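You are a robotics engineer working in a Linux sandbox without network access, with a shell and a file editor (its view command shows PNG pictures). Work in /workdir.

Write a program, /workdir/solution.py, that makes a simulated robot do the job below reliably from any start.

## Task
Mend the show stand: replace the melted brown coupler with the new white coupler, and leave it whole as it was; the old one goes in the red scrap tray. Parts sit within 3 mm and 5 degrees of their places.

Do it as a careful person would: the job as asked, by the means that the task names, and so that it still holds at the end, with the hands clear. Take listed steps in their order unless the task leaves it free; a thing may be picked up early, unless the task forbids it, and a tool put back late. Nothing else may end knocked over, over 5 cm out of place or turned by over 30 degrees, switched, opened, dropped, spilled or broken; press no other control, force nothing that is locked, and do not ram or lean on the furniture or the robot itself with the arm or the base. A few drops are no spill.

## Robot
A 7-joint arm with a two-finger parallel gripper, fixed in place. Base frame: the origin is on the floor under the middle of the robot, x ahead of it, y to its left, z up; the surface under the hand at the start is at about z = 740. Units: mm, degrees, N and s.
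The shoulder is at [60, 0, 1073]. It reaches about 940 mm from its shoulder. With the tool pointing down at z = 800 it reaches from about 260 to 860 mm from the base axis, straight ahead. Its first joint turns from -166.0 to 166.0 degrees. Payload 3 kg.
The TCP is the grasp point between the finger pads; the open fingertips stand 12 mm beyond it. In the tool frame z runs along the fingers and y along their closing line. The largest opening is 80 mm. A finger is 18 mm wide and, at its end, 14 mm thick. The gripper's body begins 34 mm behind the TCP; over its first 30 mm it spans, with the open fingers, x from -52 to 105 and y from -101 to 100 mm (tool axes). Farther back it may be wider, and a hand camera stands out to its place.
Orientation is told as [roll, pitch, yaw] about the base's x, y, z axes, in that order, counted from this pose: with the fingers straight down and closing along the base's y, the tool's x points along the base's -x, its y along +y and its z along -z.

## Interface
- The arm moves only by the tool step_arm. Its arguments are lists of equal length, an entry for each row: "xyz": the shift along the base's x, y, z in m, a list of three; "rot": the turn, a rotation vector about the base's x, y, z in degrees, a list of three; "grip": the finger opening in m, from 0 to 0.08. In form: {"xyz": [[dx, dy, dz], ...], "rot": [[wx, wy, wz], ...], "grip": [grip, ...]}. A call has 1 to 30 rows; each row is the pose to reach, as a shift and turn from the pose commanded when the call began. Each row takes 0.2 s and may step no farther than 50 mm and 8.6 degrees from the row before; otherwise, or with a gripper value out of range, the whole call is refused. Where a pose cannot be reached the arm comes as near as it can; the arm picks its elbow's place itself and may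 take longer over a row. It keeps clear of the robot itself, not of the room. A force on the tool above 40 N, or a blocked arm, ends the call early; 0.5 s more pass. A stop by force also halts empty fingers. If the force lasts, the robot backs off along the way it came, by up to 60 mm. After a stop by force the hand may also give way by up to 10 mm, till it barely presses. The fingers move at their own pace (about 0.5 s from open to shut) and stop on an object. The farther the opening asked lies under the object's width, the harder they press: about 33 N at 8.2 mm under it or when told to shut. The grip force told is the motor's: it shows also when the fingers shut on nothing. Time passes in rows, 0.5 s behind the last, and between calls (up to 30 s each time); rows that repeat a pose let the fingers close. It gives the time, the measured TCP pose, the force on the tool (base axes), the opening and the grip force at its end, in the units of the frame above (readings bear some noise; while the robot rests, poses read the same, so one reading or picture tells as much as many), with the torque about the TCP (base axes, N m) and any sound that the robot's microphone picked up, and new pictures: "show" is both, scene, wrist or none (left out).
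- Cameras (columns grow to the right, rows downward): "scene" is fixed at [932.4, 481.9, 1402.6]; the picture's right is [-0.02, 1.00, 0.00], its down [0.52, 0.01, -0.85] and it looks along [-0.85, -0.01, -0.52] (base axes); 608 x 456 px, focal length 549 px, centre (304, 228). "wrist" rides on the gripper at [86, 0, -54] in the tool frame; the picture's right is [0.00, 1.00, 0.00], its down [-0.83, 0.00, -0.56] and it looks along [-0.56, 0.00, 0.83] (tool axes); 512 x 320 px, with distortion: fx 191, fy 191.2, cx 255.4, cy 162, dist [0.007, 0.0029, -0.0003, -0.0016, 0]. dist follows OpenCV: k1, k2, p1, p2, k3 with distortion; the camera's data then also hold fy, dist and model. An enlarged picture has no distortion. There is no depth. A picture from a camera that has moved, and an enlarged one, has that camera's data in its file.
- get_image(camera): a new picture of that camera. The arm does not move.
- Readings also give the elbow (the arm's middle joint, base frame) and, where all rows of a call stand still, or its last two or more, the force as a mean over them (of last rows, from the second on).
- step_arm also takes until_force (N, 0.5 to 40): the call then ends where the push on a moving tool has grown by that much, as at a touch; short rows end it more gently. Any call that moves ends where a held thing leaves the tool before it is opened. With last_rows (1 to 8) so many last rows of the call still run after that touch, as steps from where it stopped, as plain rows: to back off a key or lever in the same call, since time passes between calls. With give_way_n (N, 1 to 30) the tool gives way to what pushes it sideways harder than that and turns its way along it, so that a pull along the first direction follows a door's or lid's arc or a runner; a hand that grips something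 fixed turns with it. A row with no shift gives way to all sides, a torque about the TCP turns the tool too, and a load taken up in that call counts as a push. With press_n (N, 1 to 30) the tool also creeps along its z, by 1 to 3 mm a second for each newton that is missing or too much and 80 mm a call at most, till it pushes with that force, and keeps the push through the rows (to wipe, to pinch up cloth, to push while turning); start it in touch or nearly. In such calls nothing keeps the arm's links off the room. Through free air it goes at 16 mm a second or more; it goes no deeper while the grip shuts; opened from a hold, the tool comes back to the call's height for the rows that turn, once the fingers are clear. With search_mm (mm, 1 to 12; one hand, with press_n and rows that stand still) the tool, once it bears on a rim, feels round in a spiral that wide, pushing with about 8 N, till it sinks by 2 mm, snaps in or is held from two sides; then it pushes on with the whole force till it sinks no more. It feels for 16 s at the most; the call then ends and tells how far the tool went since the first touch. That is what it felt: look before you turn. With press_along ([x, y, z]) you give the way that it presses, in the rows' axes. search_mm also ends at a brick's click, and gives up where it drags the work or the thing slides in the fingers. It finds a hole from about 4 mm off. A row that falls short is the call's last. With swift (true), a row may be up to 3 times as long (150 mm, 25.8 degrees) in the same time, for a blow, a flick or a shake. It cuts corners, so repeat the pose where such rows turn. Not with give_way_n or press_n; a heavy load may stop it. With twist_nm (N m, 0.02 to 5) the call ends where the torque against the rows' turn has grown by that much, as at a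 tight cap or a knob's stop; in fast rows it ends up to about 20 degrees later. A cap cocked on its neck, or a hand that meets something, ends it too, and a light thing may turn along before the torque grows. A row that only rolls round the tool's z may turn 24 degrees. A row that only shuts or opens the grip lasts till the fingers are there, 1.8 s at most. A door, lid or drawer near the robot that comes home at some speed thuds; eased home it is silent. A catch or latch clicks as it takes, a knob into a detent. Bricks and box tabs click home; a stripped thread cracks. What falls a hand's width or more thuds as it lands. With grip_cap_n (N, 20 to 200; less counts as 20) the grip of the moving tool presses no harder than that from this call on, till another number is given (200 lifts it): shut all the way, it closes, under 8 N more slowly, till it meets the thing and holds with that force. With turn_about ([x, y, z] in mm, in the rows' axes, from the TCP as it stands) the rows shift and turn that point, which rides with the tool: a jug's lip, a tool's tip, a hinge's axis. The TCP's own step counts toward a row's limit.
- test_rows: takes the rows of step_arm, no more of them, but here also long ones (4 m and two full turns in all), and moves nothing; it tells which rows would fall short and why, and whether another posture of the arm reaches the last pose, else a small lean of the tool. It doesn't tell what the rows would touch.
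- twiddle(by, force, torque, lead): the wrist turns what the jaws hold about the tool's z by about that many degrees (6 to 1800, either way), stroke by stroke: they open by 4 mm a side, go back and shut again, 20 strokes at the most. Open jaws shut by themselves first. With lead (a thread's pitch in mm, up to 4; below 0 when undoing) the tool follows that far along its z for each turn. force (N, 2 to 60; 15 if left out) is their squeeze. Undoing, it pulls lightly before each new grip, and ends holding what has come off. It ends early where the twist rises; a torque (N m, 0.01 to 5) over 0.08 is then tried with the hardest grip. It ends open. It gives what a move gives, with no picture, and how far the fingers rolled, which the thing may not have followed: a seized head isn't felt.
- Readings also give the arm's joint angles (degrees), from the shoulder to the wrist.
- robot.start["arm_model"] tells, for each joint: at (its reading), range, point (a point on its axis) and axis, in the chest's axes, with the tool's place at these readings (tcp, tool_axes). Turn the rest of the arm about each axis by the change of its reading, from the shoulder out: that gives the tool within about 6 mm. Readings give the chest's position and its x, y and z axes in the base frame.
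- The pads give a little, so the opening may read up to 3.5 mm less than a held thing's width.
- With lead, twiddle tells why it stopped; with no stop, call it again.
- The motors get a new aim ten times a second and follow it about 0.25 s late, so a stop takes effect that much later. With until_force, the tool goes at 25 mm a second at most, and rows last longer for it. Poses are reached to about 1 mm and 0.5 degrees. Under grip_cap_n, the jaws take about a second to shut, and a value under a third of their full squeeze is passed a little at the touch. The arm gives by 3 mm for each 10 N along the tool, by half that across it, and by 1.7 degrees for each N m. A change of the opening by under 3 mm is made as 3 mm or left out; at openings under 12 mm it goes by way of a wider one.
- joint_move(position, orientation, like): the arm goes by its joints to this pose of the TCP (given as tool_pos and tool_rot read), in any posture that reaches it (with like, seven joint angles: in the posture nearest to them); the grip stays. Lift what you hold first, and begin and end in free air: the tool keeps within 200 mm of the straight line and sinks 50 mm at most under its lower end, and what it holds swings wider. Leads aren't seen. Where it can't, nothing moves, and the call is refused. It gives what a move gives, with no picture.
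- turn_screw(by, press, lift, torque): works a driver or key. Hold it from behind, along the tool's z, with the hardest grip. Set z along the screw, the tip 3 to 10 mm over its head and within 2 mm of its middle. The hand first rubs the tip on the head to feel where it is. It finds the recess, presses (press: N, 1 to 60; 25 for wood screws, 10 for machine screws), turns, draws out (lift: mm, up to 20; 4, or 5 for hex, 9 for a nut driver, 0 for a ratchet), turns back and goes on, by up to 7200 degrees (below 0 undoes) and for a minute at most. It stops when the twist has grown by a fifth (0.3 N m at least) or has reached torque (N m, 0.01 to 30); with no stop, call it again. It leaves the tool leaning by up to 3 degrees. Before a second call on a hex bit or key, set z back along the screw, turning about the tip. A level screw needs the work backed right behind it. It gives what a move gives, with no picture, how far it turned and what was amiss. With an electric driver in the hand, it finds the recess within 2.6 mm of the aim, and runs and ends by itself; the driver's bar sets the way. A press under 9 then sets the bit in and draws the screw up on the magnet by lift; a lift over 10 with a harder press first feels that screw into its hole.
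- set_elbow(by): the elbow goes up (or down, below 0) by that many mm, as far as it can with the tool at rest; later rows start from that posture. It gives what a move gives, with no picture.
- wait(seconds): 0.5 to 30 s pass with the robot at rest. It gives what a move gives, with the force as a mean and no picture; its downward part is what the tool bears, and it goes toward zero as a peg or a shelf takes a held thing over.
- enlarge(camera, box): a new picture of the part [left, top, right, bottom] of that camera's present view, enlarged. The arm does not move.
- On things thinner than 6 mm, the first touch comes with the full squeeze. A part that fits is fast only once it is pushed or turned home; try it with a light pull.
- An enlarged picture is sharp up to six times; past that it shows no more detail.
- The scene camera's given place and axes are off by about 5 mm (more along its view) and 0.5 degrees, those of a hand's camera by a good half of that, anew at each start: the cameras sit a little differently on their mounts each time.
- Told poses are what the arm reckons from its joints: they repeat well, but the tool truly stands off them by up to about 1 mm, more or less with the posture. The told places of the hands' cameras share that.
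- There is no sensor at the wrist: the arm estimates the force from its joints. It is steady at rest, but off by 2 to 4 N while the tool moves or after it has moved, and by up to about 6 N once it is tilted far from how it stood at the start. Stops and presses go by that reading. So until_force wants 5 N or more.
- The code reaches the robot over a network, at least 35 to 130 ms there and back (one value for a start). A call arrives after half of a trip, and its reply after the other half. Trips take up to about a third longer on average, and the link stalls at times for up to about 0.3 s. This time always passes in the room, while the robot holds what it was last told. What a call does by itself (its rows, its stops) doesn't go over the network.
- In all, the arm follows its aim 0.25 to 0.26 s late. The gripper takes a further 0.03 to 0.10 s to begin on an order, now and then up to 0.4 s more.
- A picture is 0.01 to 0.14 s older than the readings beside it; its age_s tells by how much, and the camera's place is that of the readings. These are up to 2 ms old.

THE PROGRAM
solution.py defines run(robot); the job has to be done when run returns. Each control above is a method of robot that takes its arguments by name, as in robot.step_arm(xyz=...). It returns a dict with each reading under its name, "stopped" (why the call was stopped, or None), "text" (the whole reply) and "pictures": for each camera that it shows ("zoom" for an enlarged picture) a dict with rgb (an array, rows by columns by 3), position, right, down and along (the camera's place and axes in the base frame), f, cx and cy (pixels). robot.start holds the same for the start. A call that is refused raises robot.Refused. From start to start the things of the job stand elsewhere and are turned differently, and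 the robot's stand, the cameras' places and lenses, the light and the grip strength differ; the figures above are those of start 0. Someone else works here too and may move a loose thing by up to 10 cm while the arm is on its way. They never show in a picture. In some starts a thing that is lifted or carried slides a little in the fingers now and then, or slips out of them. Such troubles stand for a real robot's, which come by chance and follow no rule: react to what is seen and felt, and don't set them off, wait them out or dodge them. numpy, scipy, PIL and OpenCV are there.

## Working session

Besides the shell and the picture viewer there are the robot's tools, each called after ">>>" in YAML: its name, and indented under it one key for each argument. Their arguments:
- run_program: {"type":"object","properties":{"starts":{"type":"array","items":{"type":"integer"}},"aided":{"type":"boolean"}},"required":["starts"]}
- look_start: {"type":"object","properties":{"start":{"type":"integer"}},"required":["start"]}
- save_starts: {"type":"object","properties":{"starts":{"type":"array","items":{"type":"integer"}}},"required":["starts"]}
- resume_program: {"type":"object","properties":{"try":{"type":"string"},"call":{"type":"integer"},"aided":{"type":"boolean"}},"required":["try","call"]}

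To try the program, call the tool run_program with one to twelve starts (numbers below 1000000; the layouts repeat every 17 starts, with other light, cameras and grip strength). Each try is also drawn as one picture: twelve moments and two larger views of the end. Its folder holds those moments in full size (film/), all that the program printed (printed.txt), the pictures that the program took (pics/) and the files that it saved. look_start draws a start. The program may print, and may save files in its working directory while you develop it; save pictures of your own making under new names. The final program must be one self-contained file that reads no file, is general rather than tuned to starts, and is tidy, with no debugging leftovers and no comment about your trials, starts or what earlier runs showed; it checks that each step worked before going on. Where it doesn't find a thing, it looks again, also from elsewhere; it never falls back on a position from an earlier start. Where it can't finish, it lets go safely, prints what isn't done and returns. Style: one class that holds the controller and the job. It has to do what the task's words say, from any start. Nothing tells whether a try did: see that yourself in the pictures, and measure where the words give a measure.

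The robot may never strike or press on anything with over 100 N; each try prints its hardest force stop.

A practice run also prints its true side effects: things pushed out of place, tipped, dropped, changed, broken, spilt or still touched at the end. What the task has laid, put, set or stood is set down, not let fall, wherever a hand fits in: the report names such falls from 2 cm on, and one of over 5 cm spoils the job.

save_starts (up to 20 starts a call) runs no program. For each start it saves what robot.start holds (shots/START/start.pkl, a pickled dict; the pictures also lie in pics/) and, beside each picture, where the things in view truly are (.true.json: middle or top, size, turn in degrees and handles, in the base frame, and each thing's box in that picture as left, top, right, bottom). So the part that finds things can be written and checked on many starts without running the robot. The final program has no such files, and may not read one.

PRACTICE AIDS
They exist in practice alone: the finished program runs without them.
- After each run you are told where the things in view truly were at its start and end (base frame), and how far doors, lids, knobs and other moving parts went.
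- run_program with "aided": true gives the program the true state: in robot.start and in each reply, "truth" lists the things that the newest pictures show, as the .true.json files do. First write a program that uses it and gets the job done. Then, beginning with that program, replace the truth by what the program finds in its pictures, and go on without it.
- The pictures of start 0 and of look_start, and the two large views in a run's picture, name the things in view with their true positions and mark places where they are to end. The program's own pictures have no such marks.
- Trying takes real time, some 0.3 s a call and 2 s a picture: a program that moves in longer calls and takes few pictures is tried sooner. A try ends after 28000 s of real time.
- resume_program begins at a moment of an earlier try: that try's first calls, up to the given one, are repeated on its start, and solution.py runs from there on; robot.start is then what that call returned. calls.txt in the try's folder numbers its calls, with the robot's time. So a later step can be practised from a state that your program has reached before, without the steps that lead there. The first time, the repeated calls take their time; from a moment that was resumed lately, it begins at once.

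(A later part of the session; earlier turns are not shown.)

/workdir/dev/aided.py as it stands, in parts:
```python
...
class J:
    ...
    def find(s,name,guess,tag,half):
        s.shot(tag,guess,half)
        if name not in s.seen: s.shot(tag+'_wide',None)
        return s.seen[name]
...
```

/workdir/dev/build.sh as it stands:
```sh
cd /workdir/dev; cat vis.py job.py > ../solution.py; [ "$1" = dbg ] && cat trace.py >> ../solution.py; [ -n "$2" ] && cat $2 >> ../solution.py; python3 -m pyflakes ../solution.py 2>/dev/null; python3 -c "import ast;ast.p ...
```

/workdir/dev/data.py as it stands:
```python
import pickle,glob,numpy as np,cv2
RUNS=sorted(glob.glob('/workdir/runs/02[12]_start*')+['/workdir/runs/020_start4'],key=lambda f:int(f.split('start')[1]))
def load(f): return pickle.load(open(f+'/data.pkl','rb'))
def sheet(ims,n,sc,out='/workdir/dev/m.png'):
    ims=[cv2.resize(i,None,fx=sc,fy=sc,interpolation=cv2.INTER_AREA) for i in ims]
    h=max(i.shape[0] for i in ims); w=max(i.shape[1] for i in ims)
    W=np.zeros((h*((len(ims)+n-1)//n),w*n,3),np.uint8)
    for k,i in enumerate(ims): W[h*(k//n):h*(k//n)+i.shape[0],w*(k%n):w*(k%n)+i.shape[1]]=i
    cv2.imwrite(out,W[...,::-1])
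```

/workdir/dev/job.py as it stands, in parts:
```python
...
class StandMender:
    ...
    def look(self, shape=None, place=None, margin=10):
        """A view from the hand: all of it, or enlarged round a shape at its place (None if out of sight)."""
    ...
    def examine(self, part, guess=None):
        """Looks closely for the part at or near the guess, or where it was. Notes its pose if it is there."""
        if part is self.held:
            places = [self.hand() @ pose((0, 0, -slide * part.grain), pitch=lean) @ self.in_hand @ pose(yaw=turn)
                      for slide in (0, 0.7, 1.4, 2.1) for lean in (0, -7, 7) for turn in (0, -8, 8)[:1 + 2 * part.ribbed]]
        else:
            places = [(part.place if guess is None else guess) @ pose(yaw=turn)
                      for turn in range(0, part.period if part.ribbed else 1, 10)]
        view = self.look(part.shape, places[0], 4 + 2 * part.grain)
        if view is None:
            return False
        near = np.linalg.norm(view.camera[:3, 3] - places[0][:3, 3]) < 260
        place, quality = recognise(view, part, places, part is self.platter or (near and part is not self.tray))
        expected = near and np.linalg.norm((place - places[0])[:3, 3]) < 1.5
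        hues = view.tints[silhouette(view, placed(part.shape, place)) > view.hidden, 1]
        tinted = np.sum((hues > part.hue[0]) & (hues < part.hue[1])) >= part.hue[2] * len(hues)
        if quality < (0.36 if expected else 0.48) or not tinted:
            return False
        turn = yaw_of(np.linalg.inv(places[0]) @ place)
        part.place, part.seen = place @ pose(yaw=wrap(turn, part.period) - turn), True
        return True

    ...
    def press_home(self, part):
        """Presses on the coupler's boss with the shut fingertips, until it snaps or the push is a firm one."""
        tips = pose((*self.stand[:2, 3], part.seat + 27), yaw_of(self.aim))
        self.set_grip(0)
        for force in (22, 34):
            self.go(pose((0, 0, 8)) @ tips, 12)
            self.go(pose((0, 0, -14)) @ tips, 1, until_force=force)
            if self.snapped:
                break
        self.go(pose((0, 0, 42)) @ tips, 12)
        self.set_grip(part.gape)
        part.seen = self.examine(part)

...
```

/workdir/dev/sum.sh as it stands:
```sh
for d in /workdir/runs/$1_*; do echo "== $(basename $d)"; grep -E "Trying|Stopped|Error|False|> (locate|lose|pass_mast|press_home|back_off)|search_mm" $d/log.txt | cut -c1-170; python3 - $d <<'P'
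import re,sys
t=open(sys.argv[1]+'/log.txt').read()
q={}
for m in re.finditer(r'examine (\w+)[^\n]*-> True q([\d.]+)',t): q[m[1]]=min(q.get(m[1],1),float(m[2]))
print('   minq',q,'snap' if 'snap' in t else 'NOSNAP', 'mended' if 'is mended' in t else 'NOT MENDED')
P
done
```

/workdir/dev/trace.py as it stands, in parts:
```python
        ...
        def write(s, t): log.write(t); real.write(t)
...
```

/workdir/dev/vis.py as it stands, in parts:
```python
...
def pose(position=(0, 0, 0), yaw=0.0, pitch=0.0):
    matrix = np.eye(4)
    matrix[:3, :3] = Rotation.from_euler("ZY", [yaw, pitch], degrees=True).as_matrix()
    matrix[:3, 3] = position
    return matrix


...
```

>>> run_program:
  starts: [1,4,6,12,16]

```text
start 1: the program ran to its end; ended at 238 s after 203 calls; force stops 0; side effects: none; picture: runs/028_start1/film.png
truly, at the start (base frame, mm): new white coupler middle [307.0, 577.0, 747.0], turned 119.0 degrees; teal platter middle [160.0, 640.0, 814.0], turned 0.0 degrees; model lighthouse middle [160.0, 640.0, 866.0], turned 0.0 degrees; scrap tray top [306.0, 676.0, 744.0], turned -88.0 degrees
truly, at the end (base frame, mm): teal platter middle [160.0, 641.0, 814.0], turned 0.0 degrees; model lighthouse middle [160.0, 642.0, 866.0], turned 0.0 degrees; melted brown coupler middle [303.0, 677.0, 751.0], turned 77.0 degrees; scrap tray top [306.0, 677.0, 744.0], turned -88.0 degrees; red scrap tray middle [306.0, 677.0, 755.0], turned -88.0 degrees; show stand leaflet middle [183.0, 884.0, 873.0], turned 10.0 degrees
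The stand is mended.

start 4: the program ran to its end; ended at 252 s after 213 calls; force stops 0; side effects: none; picture: runs/028_start4/film.png
truly, at the start (base frame, mm): new white coupler middle [137.0, 487.0, 747.0], turned -90.0 degrees; teal platter middle [160.0, 590.0, 814.0], turned 0.0 degrees; model lighthouse middle [160.0, 590.0, 866.0], turned 0.0 degrees; scrap tray top [410.0, 547.0, 744.0], turned 70.0 degrees
truly, at the end (base frame, mm): teal platter middle [160.0, 590.0, 814.0], turned 1.0 degrees; model lighthouse middle [160.0, 590.0, 866.0], turned 8.0 degrees; melted brown coupler middle [414.0, 548.0, 751.0], turned 56.0 degrees; scrap tray top [410.0, 547.0, 744.0], turned 70.0 degrees; show stand leaflet middle [264.0, 840.0, 873.0], turned 9.0 degrees; red scrap tray middle [410.0, 547.0, 755.0], turned 70.0 degrees
The stand is mended.

start 6: the program ran to its end; ended at 243 s after 220 calls; force stops 0; side effects: none; picture: runs/028_start6/film.png
truly, at the start (base frame, mm): new white coupler middle [731.0, 358.0, 747.0], turned 142.0 degrees; teal platter middle [601.0, 445.0, 814.0], turned -45.0 degrees; model lighthouse middle [601.0, 445.0, 866.0], turned -45.0 degrees; scrap tray top [709.0, 197.0, 744.0], turned 72.0 degrees
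truly, at the end (base frame, mm): teal platter middle [601.0, 446.0, 814.0], turned -45.0 degrees; model lighthouse middle [600.0, 446.0, 866.0], turned -39.0 degrees; melted brown coupler middle [709.0, 226.0, 751.0], turned -123.0 degrees; scrap tray top [709.0, 197.0, 744.0], turned 72.0 degrees; red scrap tray middle [709.0, 197.0, 755.0], turned 72.0 degrees; show stand leaflet middle [818.0, 645.0, 873.0], turned -44.0 degrees
Trying again: the old coupler slipped out of the fingers
The stand is mended.

start 12: the program ran to its end; ended at 248 s after 205 calls; force stops 0; side effects: none; picture: runs/028_start12/film.png
truly, at the start (base frame, mm): new white coupler middle [185.0, 479.0, 747.0], turned 40.0 degrees; teal platter middle [110.0, 640.0, 814.0], turned 0.0 degrees; model lighthouse middle [110.0, 640.0, 866.0], turned 0.0 degrees; scrap tray top [339.0, 617.0, 744.0], turned -59.0 degrees
truly, at the end (base frame, mm): teal platter middle [111.0, 640.0, 814.0], turned 0.0 degrees; model lighthouse middle [111.0, 640.0, 866.0], turned 4.0 degrees; melted brown coupler middle [339.0, 618.0, 751.0], turned -30.0 degrees; scrap tray top [339.0, 617.0, 744.0], turned -59.0 degrees; red scrap tray middle [339.0, 617.0, 755.0], turned -59.0 degrees; show stand leaflet middle [190.0, 900.0, 873.0], turned -9.0 degrees
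The stand is mended.

start 16: the program ran to its end; ended at 242 s after 203 calls; force stops 0; side effects: none; picture: runs/028_start16/film.png
truly, at the start (base frame, mm): new white coupler middle [228.0, 526.0, 747.0], turned -94.0 degrees; teal platter middle [110.0, 590.0, 814.0], turned 0.0 degrees; model lighthouse middle [110.0, 590.0, 866.0], turned 0.0 degrees; scrap tray top [295.0, 612.0, 744.0], turned 0.0 degrees
truly, at the end (base frame, mm): teal platter middle [110.0, 591.0, 814.0], turned 0.0 degrees; model lighthouse middle [110.0, 591.0, 866.0], turned 7.0 degrees; melted brown coupler middle [291.0, 615.0, 751.0], turned 0.0 degrees; scrap tray top [295.0, 612.0, 744.0], turned 0.0 degrees; red scrap tray middle [295.0, 612.0, 755.0], turned 0.0 degrees; show stand leaflet middle [153.0, 861.0, 873.0], turned -15.0 degrees
The stand is mended.
```

```bash
cd /workdir/dev; sh sum.sh 028; for s in 1 4 6 12 16; do echo == $s; grep -A14 "> push_on" ../runs/028_start$s/log.txt | grep -E "follow|examine|roomiest" | cut -c1-170;  grep -A4 "> press_home" ../runs/028_start$s/log.txt | tail -2| cut -c1-170; grep joints ../runs/028_start$s/log.txt | sed -n '1p;$p'; grep "lighthouse.*inhand" ../runs/028_start$s/log.txt | sed 's/.*inhand//' | tr '\n' ' '; echo; done; grep -B12 -A3 "> lose" ../runs/028_start6/log.txt | cut -c1-200
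```

```text
== 028_start1
153 > press_home new coupler
   minq {'lighthouse': 0.74, 'new': 0.54, 'scrap': 0.56, 'platter': 0.8, 'old': 0.66} snap mended
== 028_start12
     follow {'press_n': 10, 'search_mm': 3} [110.8 640.4 801.2 y45 t0.6] F[-0.8, 1.8, 0.8] op26.5 stopped in row 5: it sank and bears again, or is held from t 
163 > press_home new coupler
   minq {'lighthouse': 0.71, 'new': 0.65, 'scrap': 0.66, 'platter': 0.85, 'old': 0.68} snap mended
== 028_start16
156 > press_home new coupler
   minq {'lighthouse': 0.69, 'new': 0.65, 'scrap': 0.59, 'platter': 0.85, 'old': 0.66} snap mended
== 028_start4
0 > pass_mast 
171 > press_home new coupler
   minq {'lighthouse': 0.71, 'new': 0.55, 'scrap': 0.69, 'platter': 0.82, 'old': 0.66} snap mended
== 028_start6
     #25 examine old coupler -> False q0.32 [595.8 442.5 806.8 y-60 t2.8] inhand [-6.6 0.9 -8.2 y-100 t3.0] op23.8
111 > lose 
Trying again: the old coupler slipped out of the fingers
113 > back_off 
     #28 examine old coupler -> False q0.15 [701.0 194.9 824.3 y-47 t0.8]
     #29 examine old coupler [732.7 360.9 740.0 y-78 t0.0] -> False q0.75 [730.6 359.7 740.0 y31 t0.0]
     #30 examine old coupler [375.7 519.9 740.0 y-78 t0.0] -> False q0.36 [375.9 520.2 740.0 y-76 t0.0]
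     #31 examine old coupler [405.7 492.9 740.0 y-78 t0.0] -> False q0.33 [396.4 496.6 740.0 y-24 t0.0]
     #34 examine old coupler -> False q0.08 [699.9 205.0 824.3 y-81 t0.8]
     #35 examine old coupler [732.7 360.9 740.0 y-78 t0.0] -> False q0.73 [730.7 359.8 740.0 y-88 t0.0]
     #36 examine old coupler [375.7 519.9 740.0 y-78 t0.0] -> False q0.31 [375.9 520.3 740.0 y-72 t0.0]
     #37 examine old coupler [405.7 492.9 740.0 y-78 t0.0] -> False q0.35 [396.5 496.4 740.0 y-22 t0.0]
121 > locate old coupler
     follow {'press_n': 10, 'search_mm': 3} [600.8 445.8 802.0 y60 t0.1] F[-1.5, -1.6, 0.9] op26.6 stopped in row 5: it sank and bears again, or is held from t 
160 > press_home new coupler
   minq {'lighthouse': 0.67, 'new': 0.65, 'scrap': 0.83, 'platter': 0.82, 'old': 0.65} snap mended
== 1
     roomiest [160.0 639.3 799.9 y126 t0.0]
     #37 examine new coupler -> True q0.71 [159.4 639.8 809.8 y120 t0.5] inhand [0.7 0.3 -14.1 y-7 t0.6] op27.0
     follow {'until_force': 6} [160.0 639.4 801.1 y126 t0.1] F[0.7, -2.3, -0.3] op27.0 stopped in row 8: the force on the tool changed by as much a 
     #38 examine new coupler -> True q0.57 [159.2 639.4 787.0 y120 t0.5]
     follow {'until_force': 22} [159.3 639.2 813.7 y127 t0.2] F[-0.9, -1.7, 0.9] op0.0 stopped in row 19: the force on the tool changed by as much  
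     follow {'until_force': 34} [159.3 639.4 812.1 y126 t0.3] F[-3.1, -4.2, 5.6] op0.0 stopped in row 22: the force on the tool changed by as much  snap
     #39 examine new coupler -> True q0.54 [159.3 639.7 785.6 y119 t0.6]
     #40 examine lighthouse -> True q0.74 [-6.2 510.3 740.0 y81 t0.2]
     #39 examine new coupler -> True q0.54 [159.3 639.7 785.6 y119 t0.6]
169 > bring platter 
     joints [83.3, 21.4, -2.7, 85.6, 1.0, 97.8, -0.1]
     joints [75.5, 21.8, 6.9, 85.0, -1.8, 98.4, 2.1]
 [-0.1 -0.1 -56.5 y0 t1.5] op20.7  [-0.3 -0.2 -56.5 y0 t1.5] op20.7  [-0.3 0.4 -56.4 y0 t1.8] op20.7  [-0.2 0.4 -56.1 y0 t1.8] op20.7  [-0.7 0.7 -57.3 y0 t0.5] op20.7 
== 4
     roomiest [160.5 589.3 800.9 y47 t19.4]
     #37 examine new coupler -> True q0.55 [160.4 589.5 810.5 y-0 t0.1] inhand [-5.2 0.1 -14.0 y-46 t19.4] op26.6
     follow {'until_force': 6} [161.1 590.3 802.8 y48 t19.4] F[0.1, -1.5, 1.7] op26.6 stopped in row 10: the force on the tool changed by as much  
     #38 examine new coupler -> True q0.74 [161.0 590.1 787.5 y-0 t0.8]
     follow {'until_force': 22} [160.7 590.1 814.6 y48 t0.1] F[1.6, -0.3, 0.1] op0.0 stopped in row 18: the force on the tool changed by as much  
     follow {'until_force': 34} [161.9 590.1 813.4 y48 t0.1] F[1.0, 0.1, 2.5] op0.0 stopped in row 23: the force on the tool changed by as much  snap
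     #39 examine new coupler -> True q0.70 [161.2 589.7 786.1 y0 t0.4]
     #40 examine lighthouse -> True q0.88 [-18.4 700.6 740.1 y94 t0.4]
     #39 examine new coupler -> True q0.70 [161.2 589.7 786.1 y0 t0.4]
187 > bring platter 
     joints [72.1, 12.3, 8.8, 98.7, -0.7, 94.0, 2.2]
     joints [81.1, 12.3, -0.9, 98.6, 0.6, 94.2, 0.8]
 [0.4 -0.7 -56.1 y-0 t2.2] op20.6  [-0.2 -0.5 -56.1 y-0 t2.2] op20.6  [0.2 0.3 -57.8 y15 t0.5] op20.6  [-0.3 0.1 -56.4 y15 t1.9] op20.6  [-1.5 -0.4 -58.9 y15 t1.2] op20.3 
== 6
     roomiest [600.3 445.0 800.1 y61 t0.0]
     #47 examine new coupler -> True q0.65 [599.6 443.8 810.0 y-45 t1.2] inhand [-0.8 -0.4 -14.0 y-106 t1.1] op26.6
     follow {'until_force': 6} [600.9 446.8 809.9 y60 t0.1] F[-0.8, -1.0, 0.6] op26.6 stopped in row 5: the force on the tool changed by as much a 
     follow {'press_n': 10, 'search_mm': 3} [600.8 445.8 802.0 y60 t0.1] F[-1.5, -1.6, 0.9] op26.6 stopped in row 5: it sank and bears again, or is held from t 
     follow {'press_n': 2} [600.9 445.9 801.9 y60 t0.1] F[-2.3, -2.3, 2.9] op26.6  
     #48 examine new coupler -> True q0.65 [600.5 445.5 787.9 y-47 t1.2]
     follow {'until_force': 22} [601.0 446.2 814.5 y60 t0.1] F[-3.3, -2.3, 2.9] op0.0 stopped in row 20: the force on the tool changed by as much  
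     follow {'until_force': 34} [601.2 445.7 813.3 y60 t0.1] F[-2.7, -2.8, 3.0] op0.0 stopped in row 24: the force on the tool changed by as much  snap
     #49 examine new coupler -> True q0.72 [600.9 446.1 785.7 y-47 t0.2]
     #49 examine new coupler -> True q0.72 [600.9 446.1 785.7 y-47 t0.2]
177 > bring platter 
     joints [39.8, 34.2, -0.4, 65.4, 0.2, 105.3, -0.2]
     joints [35.8, 34.1, 5.8, 65.8, -2.9, 105.2, 1.5]
 [-1.1 0.2 -58.3 y0 t0.1] op20.6  [-0.2 0.2 -58.3 y0 t0.1] op20.6  [0.0 -0.1 -57.3 y-0 t1.1] op20.6  [0.6 0.4 -59.7 y-0 t2.0] op20.3  [0.1 -0.0 -60.9 y-0 t0.1] op20.3 
== 12
     roomiest [110.3 640.5 799.7 y45 t0.0]
     #37 examine new coupler -> True q0.65 [109.8 640.2 809.9 y-0 t0.5] inhand [-0.3 -0.1 -13.7 y-45 t0.5] op26.5
     follow {'until_force': 6} [110.4 640.9 807.9 y45 t0.1] F[-0.7, 0.6, 2.2] op26.5 stopped in row 5: the force on the tool changed by as much a 
     follow {'press_n': 10, 'search_mm': 3} [110.8 640.4 801.2 y45 t0.6] F[-0.8, 1.8, 0.8] op26.5 stopped in row 5: it sank and bears again, or is held from t 
     follow {'press_n': 2} [110.8 640.4 801.1 y45 t0.6] F[-0.7, 1.4, 0.8] op26.5  
     #38 examine new coupler -> True q0.74 [110.4 640.2 787.0 y-1 t0.4]
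     follow {'until_force': 22} [110.0 640.7 814.8 y45 t0.2] F[-1.3, -1.1, 2.7] op0.0 stopped in row 19: the force on the tool changed by as much  
     follow {'until_force': 34} [110.4 641.0 813.6 y45 t0.1] F[1.2, -11.4, 30.2] op0.0  snap
     #39 examine new coupler -> True q0.68 [109.9 639.9 786.9 y-0 t0.4]
     #39 examine new coupler -> True q0.68 [109.9 639.9 786.9 y-0 t0.4]
180 > bring platter 
     joints [82.9, 20.7, 3.1, 86.5, -1.0, 97.9, 0.3]
     joints [79.5, 20.7, 7.4, 86.7, -2.2, 97.7, 1.0]
 [-0.4 -0.9 -57.2 y0 t1.6] op20.9  [-0.1 -0.3 -57.2 y0 t1.6] op20.9  [-0.3 -0.5 -56.9 y0 t2.3] op20.9  [-0.9 -0.1 -58.2 y0 t1.6] op20.7  [-0.4 -0.1 -58.1 y0 t1.6] op20.7 
== 16
     roomiest [110.3 589.3 800.0 y104 t0.0]
     #37 examine new coupler -> True q0.65 [110.5 589.5 809.4 y119 t0.3] inhand [0.7 0.6 -14.0 y15 t0.2] op26.5
     follow {'until_force': 6} [110.2 589.2 801.3 y104 t0.1] F[-0.3, -1.4, 1.3] op26.5 stopped in row 9: the force on the tool changed by as much a 
     #38 examine new coupler -> True q0.69 [109.7 590.2 786.8 y119 t0.6]
     follow {'until_force': 22} [109.9 589.7 814.5 y104 t0.1] F[0.5, 0.2, -0.8] op0.0 stopped in row 18: the force on the tool changed by as much  
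     follow {'until_force': 34} [110.8 589.6 813.3 y104 t0.3] F[0.7, -3.1, 2.4] op0.0 stopped in row 23: the force on the tool changed by as much  snap
     #39 examine new coupler -> True q0.69 [109.9 589.6 785.5 y118 t0.5]
     #40 examine lighthouse -> True q0.78 [-54.1 460.1 739.8 y86 t0.3]
     #39 examine new coupler -> True q0.69 [109.9 589.6 785.5 y118 t0.5]
173 > bring platter 
     joints [65.2, 11.6, 21.8, 100.3, -3.8, 93.7, 2.2]
     joints [59.8, 12.4, 27.9, 100.1, -4.9, 94.2, 3.2]
 [-0.0 0.3 -57.5 y0 t1.4] op20.7  [0.0 0.2 -57.5 y0 t1.4] op20.7  [0.7 -0.7 -57.1 y0 t1.6] op20.7  [-0.1 0.1 -59.4 y0 t1.9] op20.3  [0.1 0.2 -59.4 y0 t1.9] op20.3 
93 > chart 
     joints [38.2, 34.5, 1.9, 65.0, -0.8, 105.7, 0.5]
93 > pick old coupler
     roomiest [600.4 446.1 792.8 y40 t0.0]
     #23 examine old coupler -> True q0.72 [601.2 446.1 785.8 y-46 t0.4]
     follow {'until_force': 9} [601.7 446.2 793.4 y40 t0.3] F[-2.1, 0.8, 1.3] op44.8  
     #24 examine old coupler -> True q0.76 [601.0 446.1 786.1 y-46 t0.6]
101 > take old coupler
     follow {} [601.5 446.0 815.0 y40 t0.2] F[-2.0, -2.6, -2.6] op23.8  pop
     #25 examine old coupler -> False q0.32 [595.8 442.5 806.8 y-60 t2.8] inhand [-6.6 0.9 -8.2 y-100 t3.0] op23.8
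105 > offer [709.0 197.7 750.0 y72 t0.0] 
     roomiest [709.5 197.8 757.4 y8 t0.0]
111 > lose 
Trying again: the old coupler slipped out of the fingers
113 > back_off 
115 > survey old coupler
```

```bash
cd /workdir/dev; cat show.py; python3 - <<'P'
import pickle,cv2,numpy as np,re
from data import sheet
ims=[]
for s in (4,6,12,16):
    d=pickle.load(open(f'../runs/028_start{s}/trace.pkl','rb'))['shots']
    t=open(f'../runs/028_start{s}/log.txt').read()
    ids=[int(m) for m in re.findall(r'#(\d+) examine lighthouse',t)]
    for i in (ids[1],ids[-1]): ims.append(cv2.imdecode(d[i],1)[...,::-1])
d=pickle.load(open(f'../runs/028_start6/trace.pkl','rb'))['shots']
for i in (24,25,26,38): ims.append(cv2.imdecode(d[i],1)[...,::-1])
sheet(ims,4,0.9)
P
```

```text
import sys,pickle,glob,cv2
from data import sheet
f=glob.glob('/workdir/runs/'+sys.argv[1])[0]; d=pickle.load(open(f+'/trace.pkl','rb'))
sheet([cv2.imdecode(d['shots'][int(k)],1)[...,::-1] for k in sys.argv[2:]],3,1)
```

View /workdir/dev/m.png

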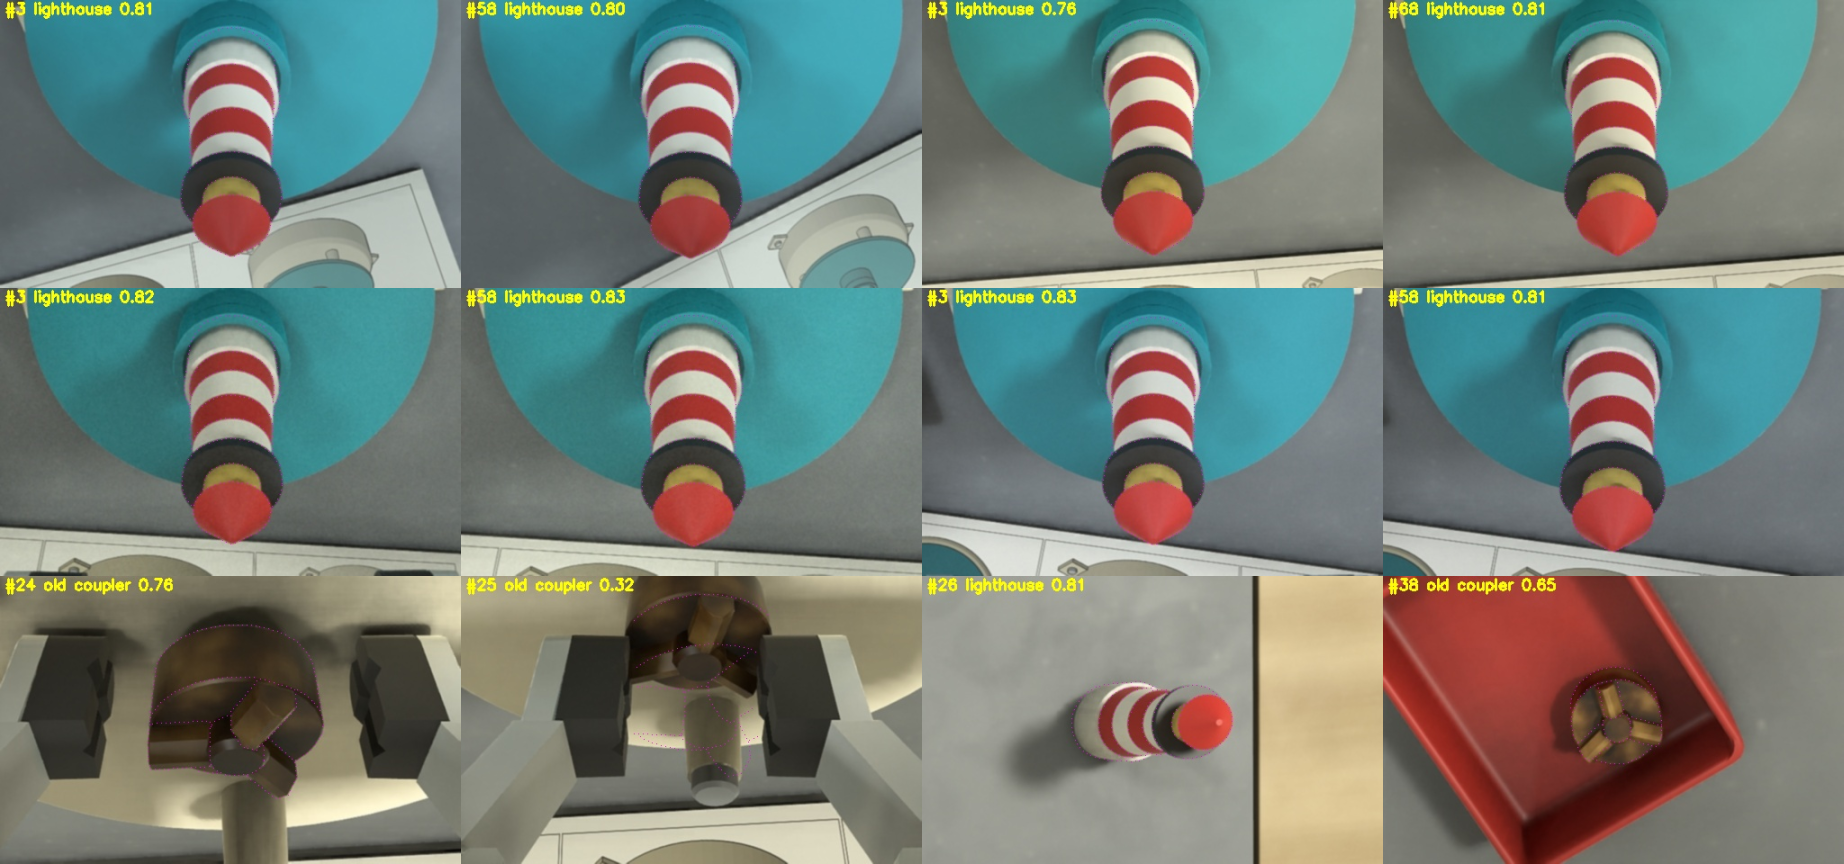

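```bash
cd /workdir/dev; cat > ed.py <<'E'
class Ed:
    def __init__(s,f): s.f=f; s.s=open(f).read()
    def rep(s,a,b):
        assert s.s.count(a)==1,(s.s.count(a),a)
        s.s=s.s.replace(a,b)
    def repdef(s,name,new):
        t=s.s; i=t.index('    def %s('%name); j=t.index('\n\n',i)
        while not (t[j+2:].startswith('    def ') or t[j+2:].startswith('    # ---') or t[j+2:].startswith('\n')): j=t.index('\n\n',j+1)
        s.s=t[:i]+new.strip('\n')+t[j:] if new.strip() else t[:i]+t[j+2:]
    def repfn(s,name,new):
        t=s.s; i=t.index('\ndef %s('%name)+1; j=t.find('\n\n\n',i); j=len(t)-1 if j<0 else j
        s.s=t[:i]+new.strip('\n')+t[j:]
    def save(s): open(s.f,'w').write(s.s)
E
python3 - <<'P'
from ed import Ed
e=Ed('job.py')
e.rep('''pose((0, 0, -slide * part.grain), pitch=lean)''','pose((0, 0, -slide), pitch=lean)')
e.rep('for slide in (0, 0.7, 1.4, 2.1) for lean','for slide in range(0, 16, 3) for lean')
e.rep("        view = self.look(part.shape, places[0], 4 + 2 * part.grain)\n","        view = self.look(part.shape, pose((0, 0, -4 * (part is self.held))) @ places[0], 5 + 2 * part.grain)\n")
e.rep("for force in (22, 34):","for force in (34, 38):")
e.rep("pose((0, 0, -14)) @ tips","pose((0, 0, -17)) @ tips")
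e.save()
P
sh build.sh dbg
```

```text
1052 ../solution.py
```

>>> run_program:
  starts: [200,201,202,203,204,205,206,207,208,209,210,211]

```text
start 200: the program ran to its end; ended at 247 s after 203 calls; force stops 1, the hardest at 40 N; side effects: none; picture: runs/029_start200/film.png
truly, at the start (base frame, mm): new white coupler middle [289.0, 728.0, 747.0], turned -15.0 degrees; teal platter middle [160.0, 690.0, 814.0], turned 0.0 degrees; model lighthouse middle [160.0, 690.0, 866.0], turned 0.0 degrees; scrap tray top [411.0, 631.0, 744.0], turned 132.0 degrees
truly, at the end (base frame, mm): teal platter middle [160.0, 691.0, 814.0], turned 0.0 degrees; model lighthouse middle [160.0, 691.0, 866.0], turned 0.0 degrees; melted brown coupler middle [408.0, 630.0, 751.0], turned -17.0 degrees; scrap tray top [412.0, 631.0, 744.0], turned 132.0 degrees; show stand leaflet middle [177.0, 922.0, 873.0], turned 1.0 degrees; red scrap tray middle [412.0, 631.0, 755.0], turned 132.0 degrees
The stand is mended.

start 201: the program ran to its end; ended at 241 s after 202 calls; force stops 0; side effects: none; picture: runs/029_start201/film.png
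truly, at the start (base frame, mm): new white coupler middle [148.0, 521.0, 747.0], turned -10.0 degrees; teal platter middle [60.0, 690.0, 814.0], turned 0.0 degrees; model lighthouse middle [60.0, 690.0, 866.0], turned 0.0 degrees; scrap tray top [312.0, 587.0, 744.0], turned -104.0 degrees; red scrap tray middle [312.0, 587.0, 755.0], turned -104.0 degrees
truly, at the end (base frame, mm): teal platter middle [59.0, 690.0, 814.0], turned 0.0 degrees; model lighthouse middle [59.0, 691.0, 866.0], turned -10.0 degrees; melted brown coupler middle [312.0, 587.0, 751.0], turned 47.0 degrees; scrap tray top [312.0, 587.0, 744.0], turned -104.0 degrees; show stand leaflet middle [90.0, 953.0, 873.0], turned -1.0 degrees; red scrap tray middle [312.0, 587.0, 755.0], turned -104.0 degrees
The stand is mended.

start 202: the program ran to its end; ended at 246 s after 211 calls; force stops 0; side effects: none; picture: runs/029_start202/film.png
truly, at the start (base frame, mm): new white coupler middle [183.0, 419.0, 747.0], turned -50.0 degrees; teal platter middle [10.0, 590.0, 814.0], turned 0.0 degrees; model lighthouse middle [10.0, 590.0, 866.0], turned 0.0 degrees; scrap tray top [195.0, 612.0, 744.0], turned 0.0 degrees
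truly, at the end (base frame, mm): teal platter middle [10.0, 591.0, 814.0], turned 0.0 degrees; model lighthouse middle [10.0, 591.0, 866.0], turned -1.0 degrees; melted brown coupler middle [191.0, 612.0, 751.0], turned 0.0 degrees; scrap tray top [195.0, 613.0, 744.0], turned 0.0 degrees; red scrap tray middle [195.0, 613.0, 755.0], turned 0.0 degrees; show stand leaflet middle [107.0, 815.0, 873.0], turned 10.0 degrees
The stand is mended.

start 203: the program ran to its end; ended at 116 s after 128 calls; force stops 0; side effects: none; picture: runs/029_start203/film.png
truly, at the start (base frame, mm): new white coupler middle [228.0, 526.0, 747.0], turned -94.0 degrees; teal platter middle [110.0, 590.0, 814.0], turned 0.0 degrees; model lighthouse middle [110.0, 590.0, 866.0], turned 0.0 degrees; scrap tray top [295.0, 612.0, 744.0], turned 0.0 degrees; red scrap tray middle [295.0, 612.0, 755.0], turned 0.0 degrees; black plug middle [464.0, 533.0, 746.0], turned 0.0 degrees
truly, at the end (base frame, mm): new white coupler middle [228.0, 526.0, 747.0], turned -94.0 degrees; teal platter middle [111.0, 380.0, 757.0], turned 0.0 degrees; model lighthouse middle [-54.0, 459.0, 784.0], turned 0.0 degrees; melted brown coupler middle [110.0, 590.0, 794.0], turned 0.0 degrees; scrap tray top [295.0, 612.0, 744.0], turned 0.0 degrees; red scrap tray middle [295.0, 612.0, 755.0], turned 0.0 degrees; black plug middle [464.0, 533.0, 746.0], turned 0.0 degrees; black plug middle [507.0, 533.0, 746.0], turned 0.0 degrees; black lead middle [485.0, 645.0, 743.0]; yellow plug middle [549.0, 533.0, 746.0], turned 0.0 degrees; show stand leaflet middle [153.0, 861.0, 873.0], turned -15.0 degrees
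Stopped: the old coupler is nowhere to be seen. Not done: put the old coupler in the tray, push the new coupler on, put the platter back, put the lighthouse back, check the tray.

start 204: the program ran to its end; ended at 234 s after 202 calls; force stops 0; side effects: none; picture: runs/029_start204/film.png
truly, at the start (base frame, mm): new white coupler middle [242.0, 380.0, 747.0], turned 79.0 degrees; teal platter middle [110.0, 590.0, 814.0], turned 0.0 degrees; model lighthouse middle [110.0, 590.0, 866.0], turned 0.0 degrees; scrap tray top [328.0, 573.0, 744.0], turned -99.0 degrees
truly, at the end (base frame, mm): teal platter middle [110.0, 590.0, 814.0], turned 0.0 degrees; model lighthouse middle [111.0, 590.0, 866.0], turned 4.0 degrees; melted brown coupler middle [327.0, 570.0, 751.0], turned 74.0 degrees; scrap tray top [328.0, 573.0, 744.0], turned -99.0 degrees; red scrap tray middle [328.0, 573.0, 755.0], turned -99.0 degrees; show stand leaflet middle [138.0, 866.0, 873.0], turned 15.0 degrees
The stand is mended.

start 205: the program ran to its end; ended at 275 s after 243 calls; force stops 0; side effects: none; picture: runs/029_start205/film.png
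truly, at the start (base frame, mm): new white coupler middle [307.0, 577.0, 747.0], turned 119.0 degrees; teal platter middle [160.0, 640.0, 814.0], turned 0.0 degrees; model lighthouse middle [160.0, 640.0, 866.0], turned 0.0 degrees; scrap tray top [306.0, 676.0, 744.0], turned -88.0 degrees
truly, at the end (base frame, mm): teal platter middle [160.0, 641.0, 814.0], turned -1.0 degrees; model lighthouse middle [160.0, 640.0, 866.0], turned 2.0 degrees; melted brown coupler middle [305.0, 673.0, 751.0], turned 79.0 degrees; scrap tray top [306.0, 676.0, 744.0], turned -88.0 degrees; red scrap tray middle [306.0, 676.0, 755.0], turned -88.0 degrees; show stand leaflet middle [183.0, 884.0, 873.0], turned 10.0 degrees
Trying again: the platter slipped out of the fingers
The stand is mended.

start 206: the program ran to its end; ended at 237 s after 207 calls; force stops 0; side effects: none; picture: runs/029_start206/film.png
truly, at the start (base frame, mm): new white coupler middle [269.0, 576.0, 747.0], turned -133.0 degrees; teal platter middle [160.0, 690.0, 814.0], turned 0.0 degrees; model lighthouse middle [160.0, 690.0, 866.0], turned 0.0 degrees; scrap tray top [345.0, 712.0, 744.0], turned 0.0 degrees
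truly, at the end (base frame, mm): teal platter middle [160.0, 690.0, 814.0], turned 0.0 degrees; model lighthouse middle [160.0, 689.0, 866.0], turned 0.0 degrees; melted brown coupler middle [346.0, 713.0, 751.0], turned 1.0 degrees; scrap tray top [346.0, 713.0, 744.0], turned 0.0 degrees; red scrap tray middle [346.0, 713.0, 755.0], turned 0.0 degrees; show stand leaflet middle [215.0, 971.0, 873.0], turned -13.0 degrees
The stand is mended.

start 207: the program ran to its end; ended at 230 s after 201 calls; force stops 0; side effects: none; picture: runs/029_start207/film.png
truly, at the start (base frame, mm): new white coupler middle [303.0, 678.0, 747.0], turned -82.0 degrees; teal platter middle [110.0, 640.0, 814.0], turned 0.0 degrees; model lighthouse middle [110.0, 640.0, 866.0], turned 0.0 degrees; scrap tray top [272.0, 477.0, 744.0], turned 157.0 degrees; red scrap tray middle [272.0, 477.0, 755.0], turned 157.0 degrees; black plug middle [464.0, 583.0, 746.0], turned 0.0 degrees
truly, at the end (base frame, mm): teal platter middle [110.0, 640.0, 814.0], turned 0.0 degrees; model lighthouse middle [110.0, 641.0, 866.0], turned 1.0 degrees; melted brown coupler middle [274.0, 474.0, 751.0], turned 9.0 degrees; scrap tray top [272.0, 478.0, 744.0], turned 157.0 degrees; red scrap tray middle [272.0, 478.0, 755.0], turned 157.0 degrees; show stand leaflet middle [162.0, 895.0, 873.0], turned 16.0 degrees
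The stand is mended.

start 208: the program ran to its end; ended at 239 s after 204 calls; force stops 0; side effects: none; picture: runs/029_start208/film.png
truly, at the start (base frame, mm): new white coupler middle [137.0, 487.0, 747.0], turned -90.0 degrees; teal platter middle [160.0, 590.0, 814.0], turned 0.0 degrees; model lighthouse middle [160.0, 590.0, 866.0], turned 0.0 degrees; scrap tray top [410.0, 547.0, 744.0], turned 70.0 degrees
truly, at the end (base frame, mm): teal platter middle [160.0, 590.0, 814.0], turned 1.0 degrees; model lighthouse middle [160.0, 590.0, 866.0], turned 0.0 degrees; melted brown coupler middle [408.0, 544.0, 751.0], turned 55.0 degrees; scrap tray top [410.0, 546.0, 744.0], turned 70.0 degrees; show stand leaflet middle [264.0, 840.0, 873.0], turned 9.0 degrees; red scrap tray middle [410.0, 546.0, 755.0], turned 70.0 degrees
The stand is mended.

start 209: the program ran to its end; ended at 232 s after 206 calls; force stops 0; side effects: none; picture: runs/029_start209/film.png
truly, at the start (base frame, mm): new white coupler middle [155.0, 561.0, 747.0], turned -128.0 degrees; teal platter middle [10.0, 690.0, 814.0], turned 0.0 degrees; model lighthouse middle [10.0, 690.0, 866.0], turned 0.0 degrees; scrap tray top [230.0, 667.0, 744.0], turned 151.0 degrees
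truly, at the end (base frame, mm): teal platter middle [10.0, 691.0, 814.0], turned 0.0 degrees; model lighthouse middle [10.0, 691.0, 866.0], turned 0.0 degrees; melted brown coupler middle [229.0, 668.0, 751.0], turned 1.0 degrees; scrap tray top [230.0, 668.0, 744.0], turned 151.0 degrees; red scrap tray middle [230.0, 668.0, 755.0], turned 151.0 degrees; show stand leaflet middle [97.0, 948.0, 873.0], turned 2.0 degrees
The stand is mended.

start 210: the program ran to its end; ended at 236 s after 205 calls; force stops 1, the hardest at 50 N; side effects: none; picture: runs/029_start210/film.png
truly, at the start (base frame, mm): new white coupler middle [731.0, 358.0, 747.0], turned 142.0 degrees; teal platter middle [601.0, 445.0, 814.0], turned -45.0 degrees; model lighthouse middle [601.0, 445.0, 866.0], turned -45.0 degrees; scrap tray top [709.0, 197.0, 744.0], turned 72.0 degrees
truly, at the end (base frame, mm): teal platter middle [601.0, 446.0, 814.0], turned -45.0 degrees; model lighthouse middle [601.0, 445.0, 866.0], turned -45.0 degrees; melted brown coupler middle [708.0, 199.0, 751.0], turned -73.0 degrees; scrap tray top [710.0, 197.0, 744.0], turned 72.0 degrees; red scrap tray middle [710.0, 197.0, 755.0], turned 72.0 degrees; show stand leaflet middle [818.0, 645.0, 873.0], turned -44.0 degrees
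The stand is mended.

start 211: the program ran to its end; ended at 254 s after 216 calls; force stops 1, the hardest at 44 N; side effects: none; picture: runs/029_start211/film.png
truly, at the start (base frame, mm): new white coupler middle [320.0, 605.0, 747.0], turned 180.0 degrees; teal platter middle [60.0, 690.0, 814.0], turned 0.0 degrees; model lighthouse middle [60.0, 690.0, 866.0], turned 0.0 degrees; scrap tray top [245.0, 712.0, 744.0], turned 0.0 degrees
truly, at the end (base frame, mm): teal platter middle [60.0, 690.0, 814.0], turned 0.0 degrees; model lighthouse middle [60.0, 690.0, 866.0], turned 0.0 degrees; melted brown coupler middle [245.0, 712.0, 751.0], turned 0.0 degrees; scrap tray top [245.0, 713.0, 744.0], turned 0.0 degrees; red scrap tray middle [245.0, 713.0, 755.0], turned 0.0 degrees; show stand leaflet middle [147.0, 928.0, 873.0], turned -14.0 degrees
The stand is mended.
```

```bash
cd /workdir/dev; sh sum.sh 029 | grep -v press_home | cut -c1-150 | head -90; grep -h -A3 "> press_home" ../runs/029_*/log.txt | grep follow | cut -c1-170
```

```text
== 029_start200
   minq {'lighthouse': 0.71, 'new': 0.63, 'scrap': 0.73, 'platter': 0.82, 'old': 0.69} snap mended
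== 029_start201
   minq {'lighthouse': 0.68, 'new': 0.66, 'scrap': 0.71, 'platter': 0.8, 'old': 0.59} snap mended
== 029_start202
0 > pass_mast 
   minq {'lighthouse': 0.69, 'new': 0.66, 'scrap': 0.72, 'platter': 0.86, 'old': 0.68} snap mended
== 029_start203
     #17 examine old coupler -> False q0.73 [110.5 590.3 786.0 y-1 t0.0]
87 > locate old coupler
     #18 examine old coupler [230.8 527.0 740.0 y-0 t0.0] -> False q0.75 [228.3 526.1 740.0 y25 t0.0]
     #19 examine old coupler [110.8 614.0 740.0 y-0 t0.0] -> False q0.46 [110.3 614.8 740.0 y-5 t0.0]
     #20 examine old coupler [116.8 680.0 740.0 y-0 t0.0] -> False q0.19 [114.7 679.1 740.0 y28 t0.0]
     #21 examine old coupler [110.8 590.0 786.0 y-0 t0.0] -> False q0.69 [110.7 590.6 786.0 y-0 t0.0]
     #22 examine old coupler [110.8 593.0 779.0 y-0 t0.0] -> False q0.59 [111.0 593.6 779.0 y-3 t0.0]
     #23 examine old coupler [230.8 527.0 740.0 y-0 t0.0] -> False q0.61 [228.3 526.0 740.0 y32 t0.0]
     #24 examine old coupler [110.8 605.0 740.0 y-0 t0.0] -> False q0.50 [110.4 604.6 740.0 y3 t0.0]
     #25 examine old coupler [230.8 527.0 740.0 y-0 t0.0] -> False q0.74 [228.5 525.8 740.0 y25 t0.0]
     #26 examine old coupler [113.8 674.0 740.0 y-0 t0.0] -> False q0.25 [114.9 671.6 740.0 y-0 t0.0]
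     #27 examine old coupler [110.8 590.0 786.0 y-0 t0.0] -> False q0.79 [110.9 590.3 786.0 y-1 t0.0]
     #28 examine old coupler [110.8 593.0 779.0 y-0 t0.0] -> False q0.76 [110.9 592.6 779.0 y-1 t0.0]
     #29 examine old coupler [110.8 605.0 740.0 y-0 t0.0] -> False q0.51 [110.3 604.6 740.0 y3 t0.0]
     #30 examine old coupler [230.8 527.0 740.0 y-0 t0.0] -> False q0.82 [228.4 525.6 740.0 y25 t0.0]
     #31 examine old coupler [128.8 608.0 740.0 y-0 t0.0] -> False q0.43 [129.3 606.3 740.0 y103 t0.0]
     #32 examine old coupler [248.8 635.0 740.0 y-0 t0.0] -> False q0.17 [251.9 634.9 740.0 y50 t0.0]
     #33 examine old coupler [230.8 527.0 740.0 y-0 t0.0] -> False q0.79 [228.3 525.5 740.0 y25 t0.0]
     #34 examine old coupler [110.8 590.0 786.0 y-0 t0.0] -> False q0.74 [110.9 590.1 786.0 y1 t0.0]
     #35 examine old coupler [113.8 593.0 779.0 y-0 t0.0] -> False q0.72 [113.5 592.6 779.0 y0 t0.0]
     #36 examine old coupler [227.8 527.0 740.0 y-0 t0.0] -> False q0.73 [228.4 526.1 740.0 y24 t0.0]
     #37 examine old coupler [92.8 608.0 740.0 y-0 t0.0] -> False q0.41 [92.4 611.7 740.0 y4 t0.0]
     #38 examine old coupler [200.8 590.0 740.0 y-0 t0.0] -> False q0.29 [201.2 587.4 740.0 y41 t0.0]
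     #39 examine old coupler [227.8 527.0 740.0 y-0 t0.0] -> False q0.66 [228.3 526.1 740.0 y26 t0.0]
     #40 examine old coupler [-117.2 461.0 740.0 y-0 t0.0] -> False q0.23 [-115.7 462.4 740.0 y82 t0.0]
     #41 examine old coupler [-78.2 461.0 779.0 y-0 t0.0] -> False q0.28 [-71.0 460.2 779.0 y72 t0.0]
     #42 examine old coupler [131.8 605.0 740.0 y-0 t0.0] -> False q0.47 [132.0 602.7 740.0 y113 t0.0]
     #43 examine old coupler [230.8 527.0 740.0 y-0 t0.0] -> False q0.72 [228.6 525.7 740.0 y22 t0.0]
     #44 examine old coupler [248.8 635.0 740.0 y-0 t0.0] -> False q0.18 [250.4 635.1 740.0 y94 t0.0]
     #45 examine old coupler [110.8 590.0 786.0 y-0 t0.0] -> False q0.75 [111.0 590.1 786.0 y0 t0.0]
     #46 examine old coupler [113.8 593.0 779.0 y-0 t0.0] -> False q0.71 [114.1 592.2 779.0 y-0 t0.0]
     #47 examine old coupler [131.8 605.0 740.0 y-0 t0.0] -> False q0.47 [131.9 602.7 740.0 y114 t0.0]
     #48 examine old coupler [92.8 608.0 740.0 y-0 t0.0] -> False q0.50 [91.2 608.5 740.0 y-0 t0.0]
     #49 examine old coupler [227.8 527.0 740.0 y-0 t0.0] -> False q0.63 [228.7 526.2 740.0 y24 t0.0]
     #50 examine old coupler [200.8 590.0 740.0 y-0 t0.0] -> False q0.23 [200.9 590.4 740.0 y0 t0.0]
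     #51 examine old coupler [107.8 593.0 779.0 y-0 t0.0] -> False q0.80 [108.2 593.2 779.0 y1 t0.0]
     #52 examine old coupler [110.8 590.0 786.0 y-0 t0.0] -> False q0.72 [111.2 590.6 786.0 y1 t0.0]
     #53 examine old coupler [92.8 608.0 740.0 y-0 t0.0] -> False q0.47 [91.5 608.9 740.0 y0 t0.0]
Stopped: the old coupler is nowhere to be seen. Not done: put the old coupler in the tray, push the new coupler on, put the platter back, put the ligh
   minq {'lighthouse': 0.7, 'new': 0.68, 'scrap': 0.69, 'platter': 0.87} NOSNAP NOT MENDED
== 029_start204
   minq {'lighthouse': 0.69, 'new': 0.59, 'scrap': 0.73, 'platter': 0.82, 'old': 0.66} snap mended
== 029_start205
     #7 examine lighthouse -> False q0.05 [-8.7 516.4 741.0 y81 t1.5]
     #8 examine lighthouse -> False q0.18 [-10.3 516.6 741.0 y81 t1.5]
     follow {'press_n': 10, 'search_mm': 3} [159.9 640.2 801.7 y128 t0.9] F[0.3, 0.0, -1.0] op26.7 stopped in row 5: it sank and bears again, or is he
     #49 examine platter -> False q0.10 [150.3 441.0 742.8 y81 t0.8]
194 > back_off 
206 > lose 
Trying again: the platter slipped out of the fingers
208 > back_off 
     #55 examine platter -> False q0.17 [102.8 488.4 807.8 y81 t7.5]
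   minq {'lighthouse': 0.73, 'new': 0.55, 'scrap': 0.63, 'platter': 0.8, 'old': 0.65} snap mended
== 029_start206
     #34 examine new coupler -> False q0.00 [269.4 576.7 740.0 y109 t0.0]
134 > back_off 
   minq {'lighthouse': 0.65, 'new': 0.57, 'scrap': 0.72, 'platter': 0.83, 'old': 0.61} snap mended
== 029_start207
   minq {'lighthouse': 0.69, 'new': 0.61, 'scrap': 0.7, 'platter': 0.82, 'old': 0.63} snap mended
== 029_start208
     follow {'press_n': 10, 'search_mm': 3} [160.0 590.4 802.5 y53 t22.5] F[0.8, 0.0, 1.6] op26.7 stopped in row 5: it sank and bears again, or is hel
   minq {'lighthouse': 0.73, 'new': 0.56, 'scrap': 0.68, 'platter': 0.82, 'old': 0.69} snap mended
== 029_start209
     #34 examine new coupler -> False q0.02 [154.1 562.5 740.0 y111 t0.0]
131 > back_off 
   minq {'lighthouse': 0.7, 'new': 0.57, 'scrap': 0.73, 'platter': 0.83, 'old': 0.65} snap mended
== 029_start210
     follow {'press_n': 10, 'search_mm': 3} [601.4 445.8 800.7 y63 t0.1] F[0.1, 1.1, 3.8] op26.7 stopped in row 5: it sank and bears again, or is held
   minq {'lighthouse': 0.67, 'new': 0.58, 'scrap': 0.77, 'platter': 0.86, 'old': 0.67} NOSNAP mended
== 029_start211
0 > pass_mast 
     #44 examine platter -> False q0.12 [36.8 498.1 743.7 y90 t0.6]
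196 > back_off 
   minq {'lighthouse': 0.77, 'new': 0.56, 'scrap': 0.72, 'platter': 0.76, 'old': 0.68} NOSNAP mended
     follow {'until_force': 34} [161.0 690.5 813.5 y97 t0.2] F[-0.7, -4.1, 5.1] op0.0 stopped in row 24: the force on the tool changed by as much  snap
     follow {'until_force': 34} [59.9 690.1 814.6 y101 t0.1] F[-1.4, -2.7, 4.5] op0.0 stopped in row 24: the force on the tool changed by as much  snap
     follow {'until_force': 34} [10.9 589.8 813.3 y143 t0.1] F[1.1, -0.9, 4.3] op0.0 stopped in row 24: the force on the tool changed by as much  snap
     follow {'until_force': 34} [110.9 590.2 813.9 y126 t0.1] F[-1.1, -3.3, 5.1] op0.0 stopped in row 24: the force on the tool changed by as much  snap
     follow {'until_force': 34} [160.8 640.2 813.5 y128 t0.2] F[-1.6, -2.5, 2.8] op0.0 stopped in row 23: the force on the tool changed by as much  snap
     follow {'until_force': 34} [159.9 690.4 813.3 y87 t0.2] F[-0.2, 1.7, 4.9] op0.0 stopped in row 24: the force on the tool changed by as much  snap
     follow {'until_force': 34} [110.4 640.0 813.5 y60 t0.1] F[-2.1, 0.4, 2.9] op0.0 stopped in row 24: the force on the tool changed by as much  snap
     follow {'until_force': 34} [159.5 590.5 813.5 y53 t0.2] F[0.7, -1.5, 4.8] op0.0 stopped in row 24: the force on the tool changed by as much  snap
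     follow {'until_force': 34} [10.0 690.4 813.7 y43 t0.1] F[0.8, -1.9, 5.5] op0.0 stopped in row 24: the force on the tool changed by as much  snap
     follow {'until_force': 34} [602.3 445.5 813.8 y63 t0.1] F[-1.3, -0.3, 7.3] op0.0 stopped in row 2: the force on the tool passed its limit at  
     follow {'until_force': 34} [59.4 692.0 813.1 y149 t0.1] F[-0.2, -2.5, 4.6] op0.0 stopped in row 2: the force on the tool passed its limit at  
```

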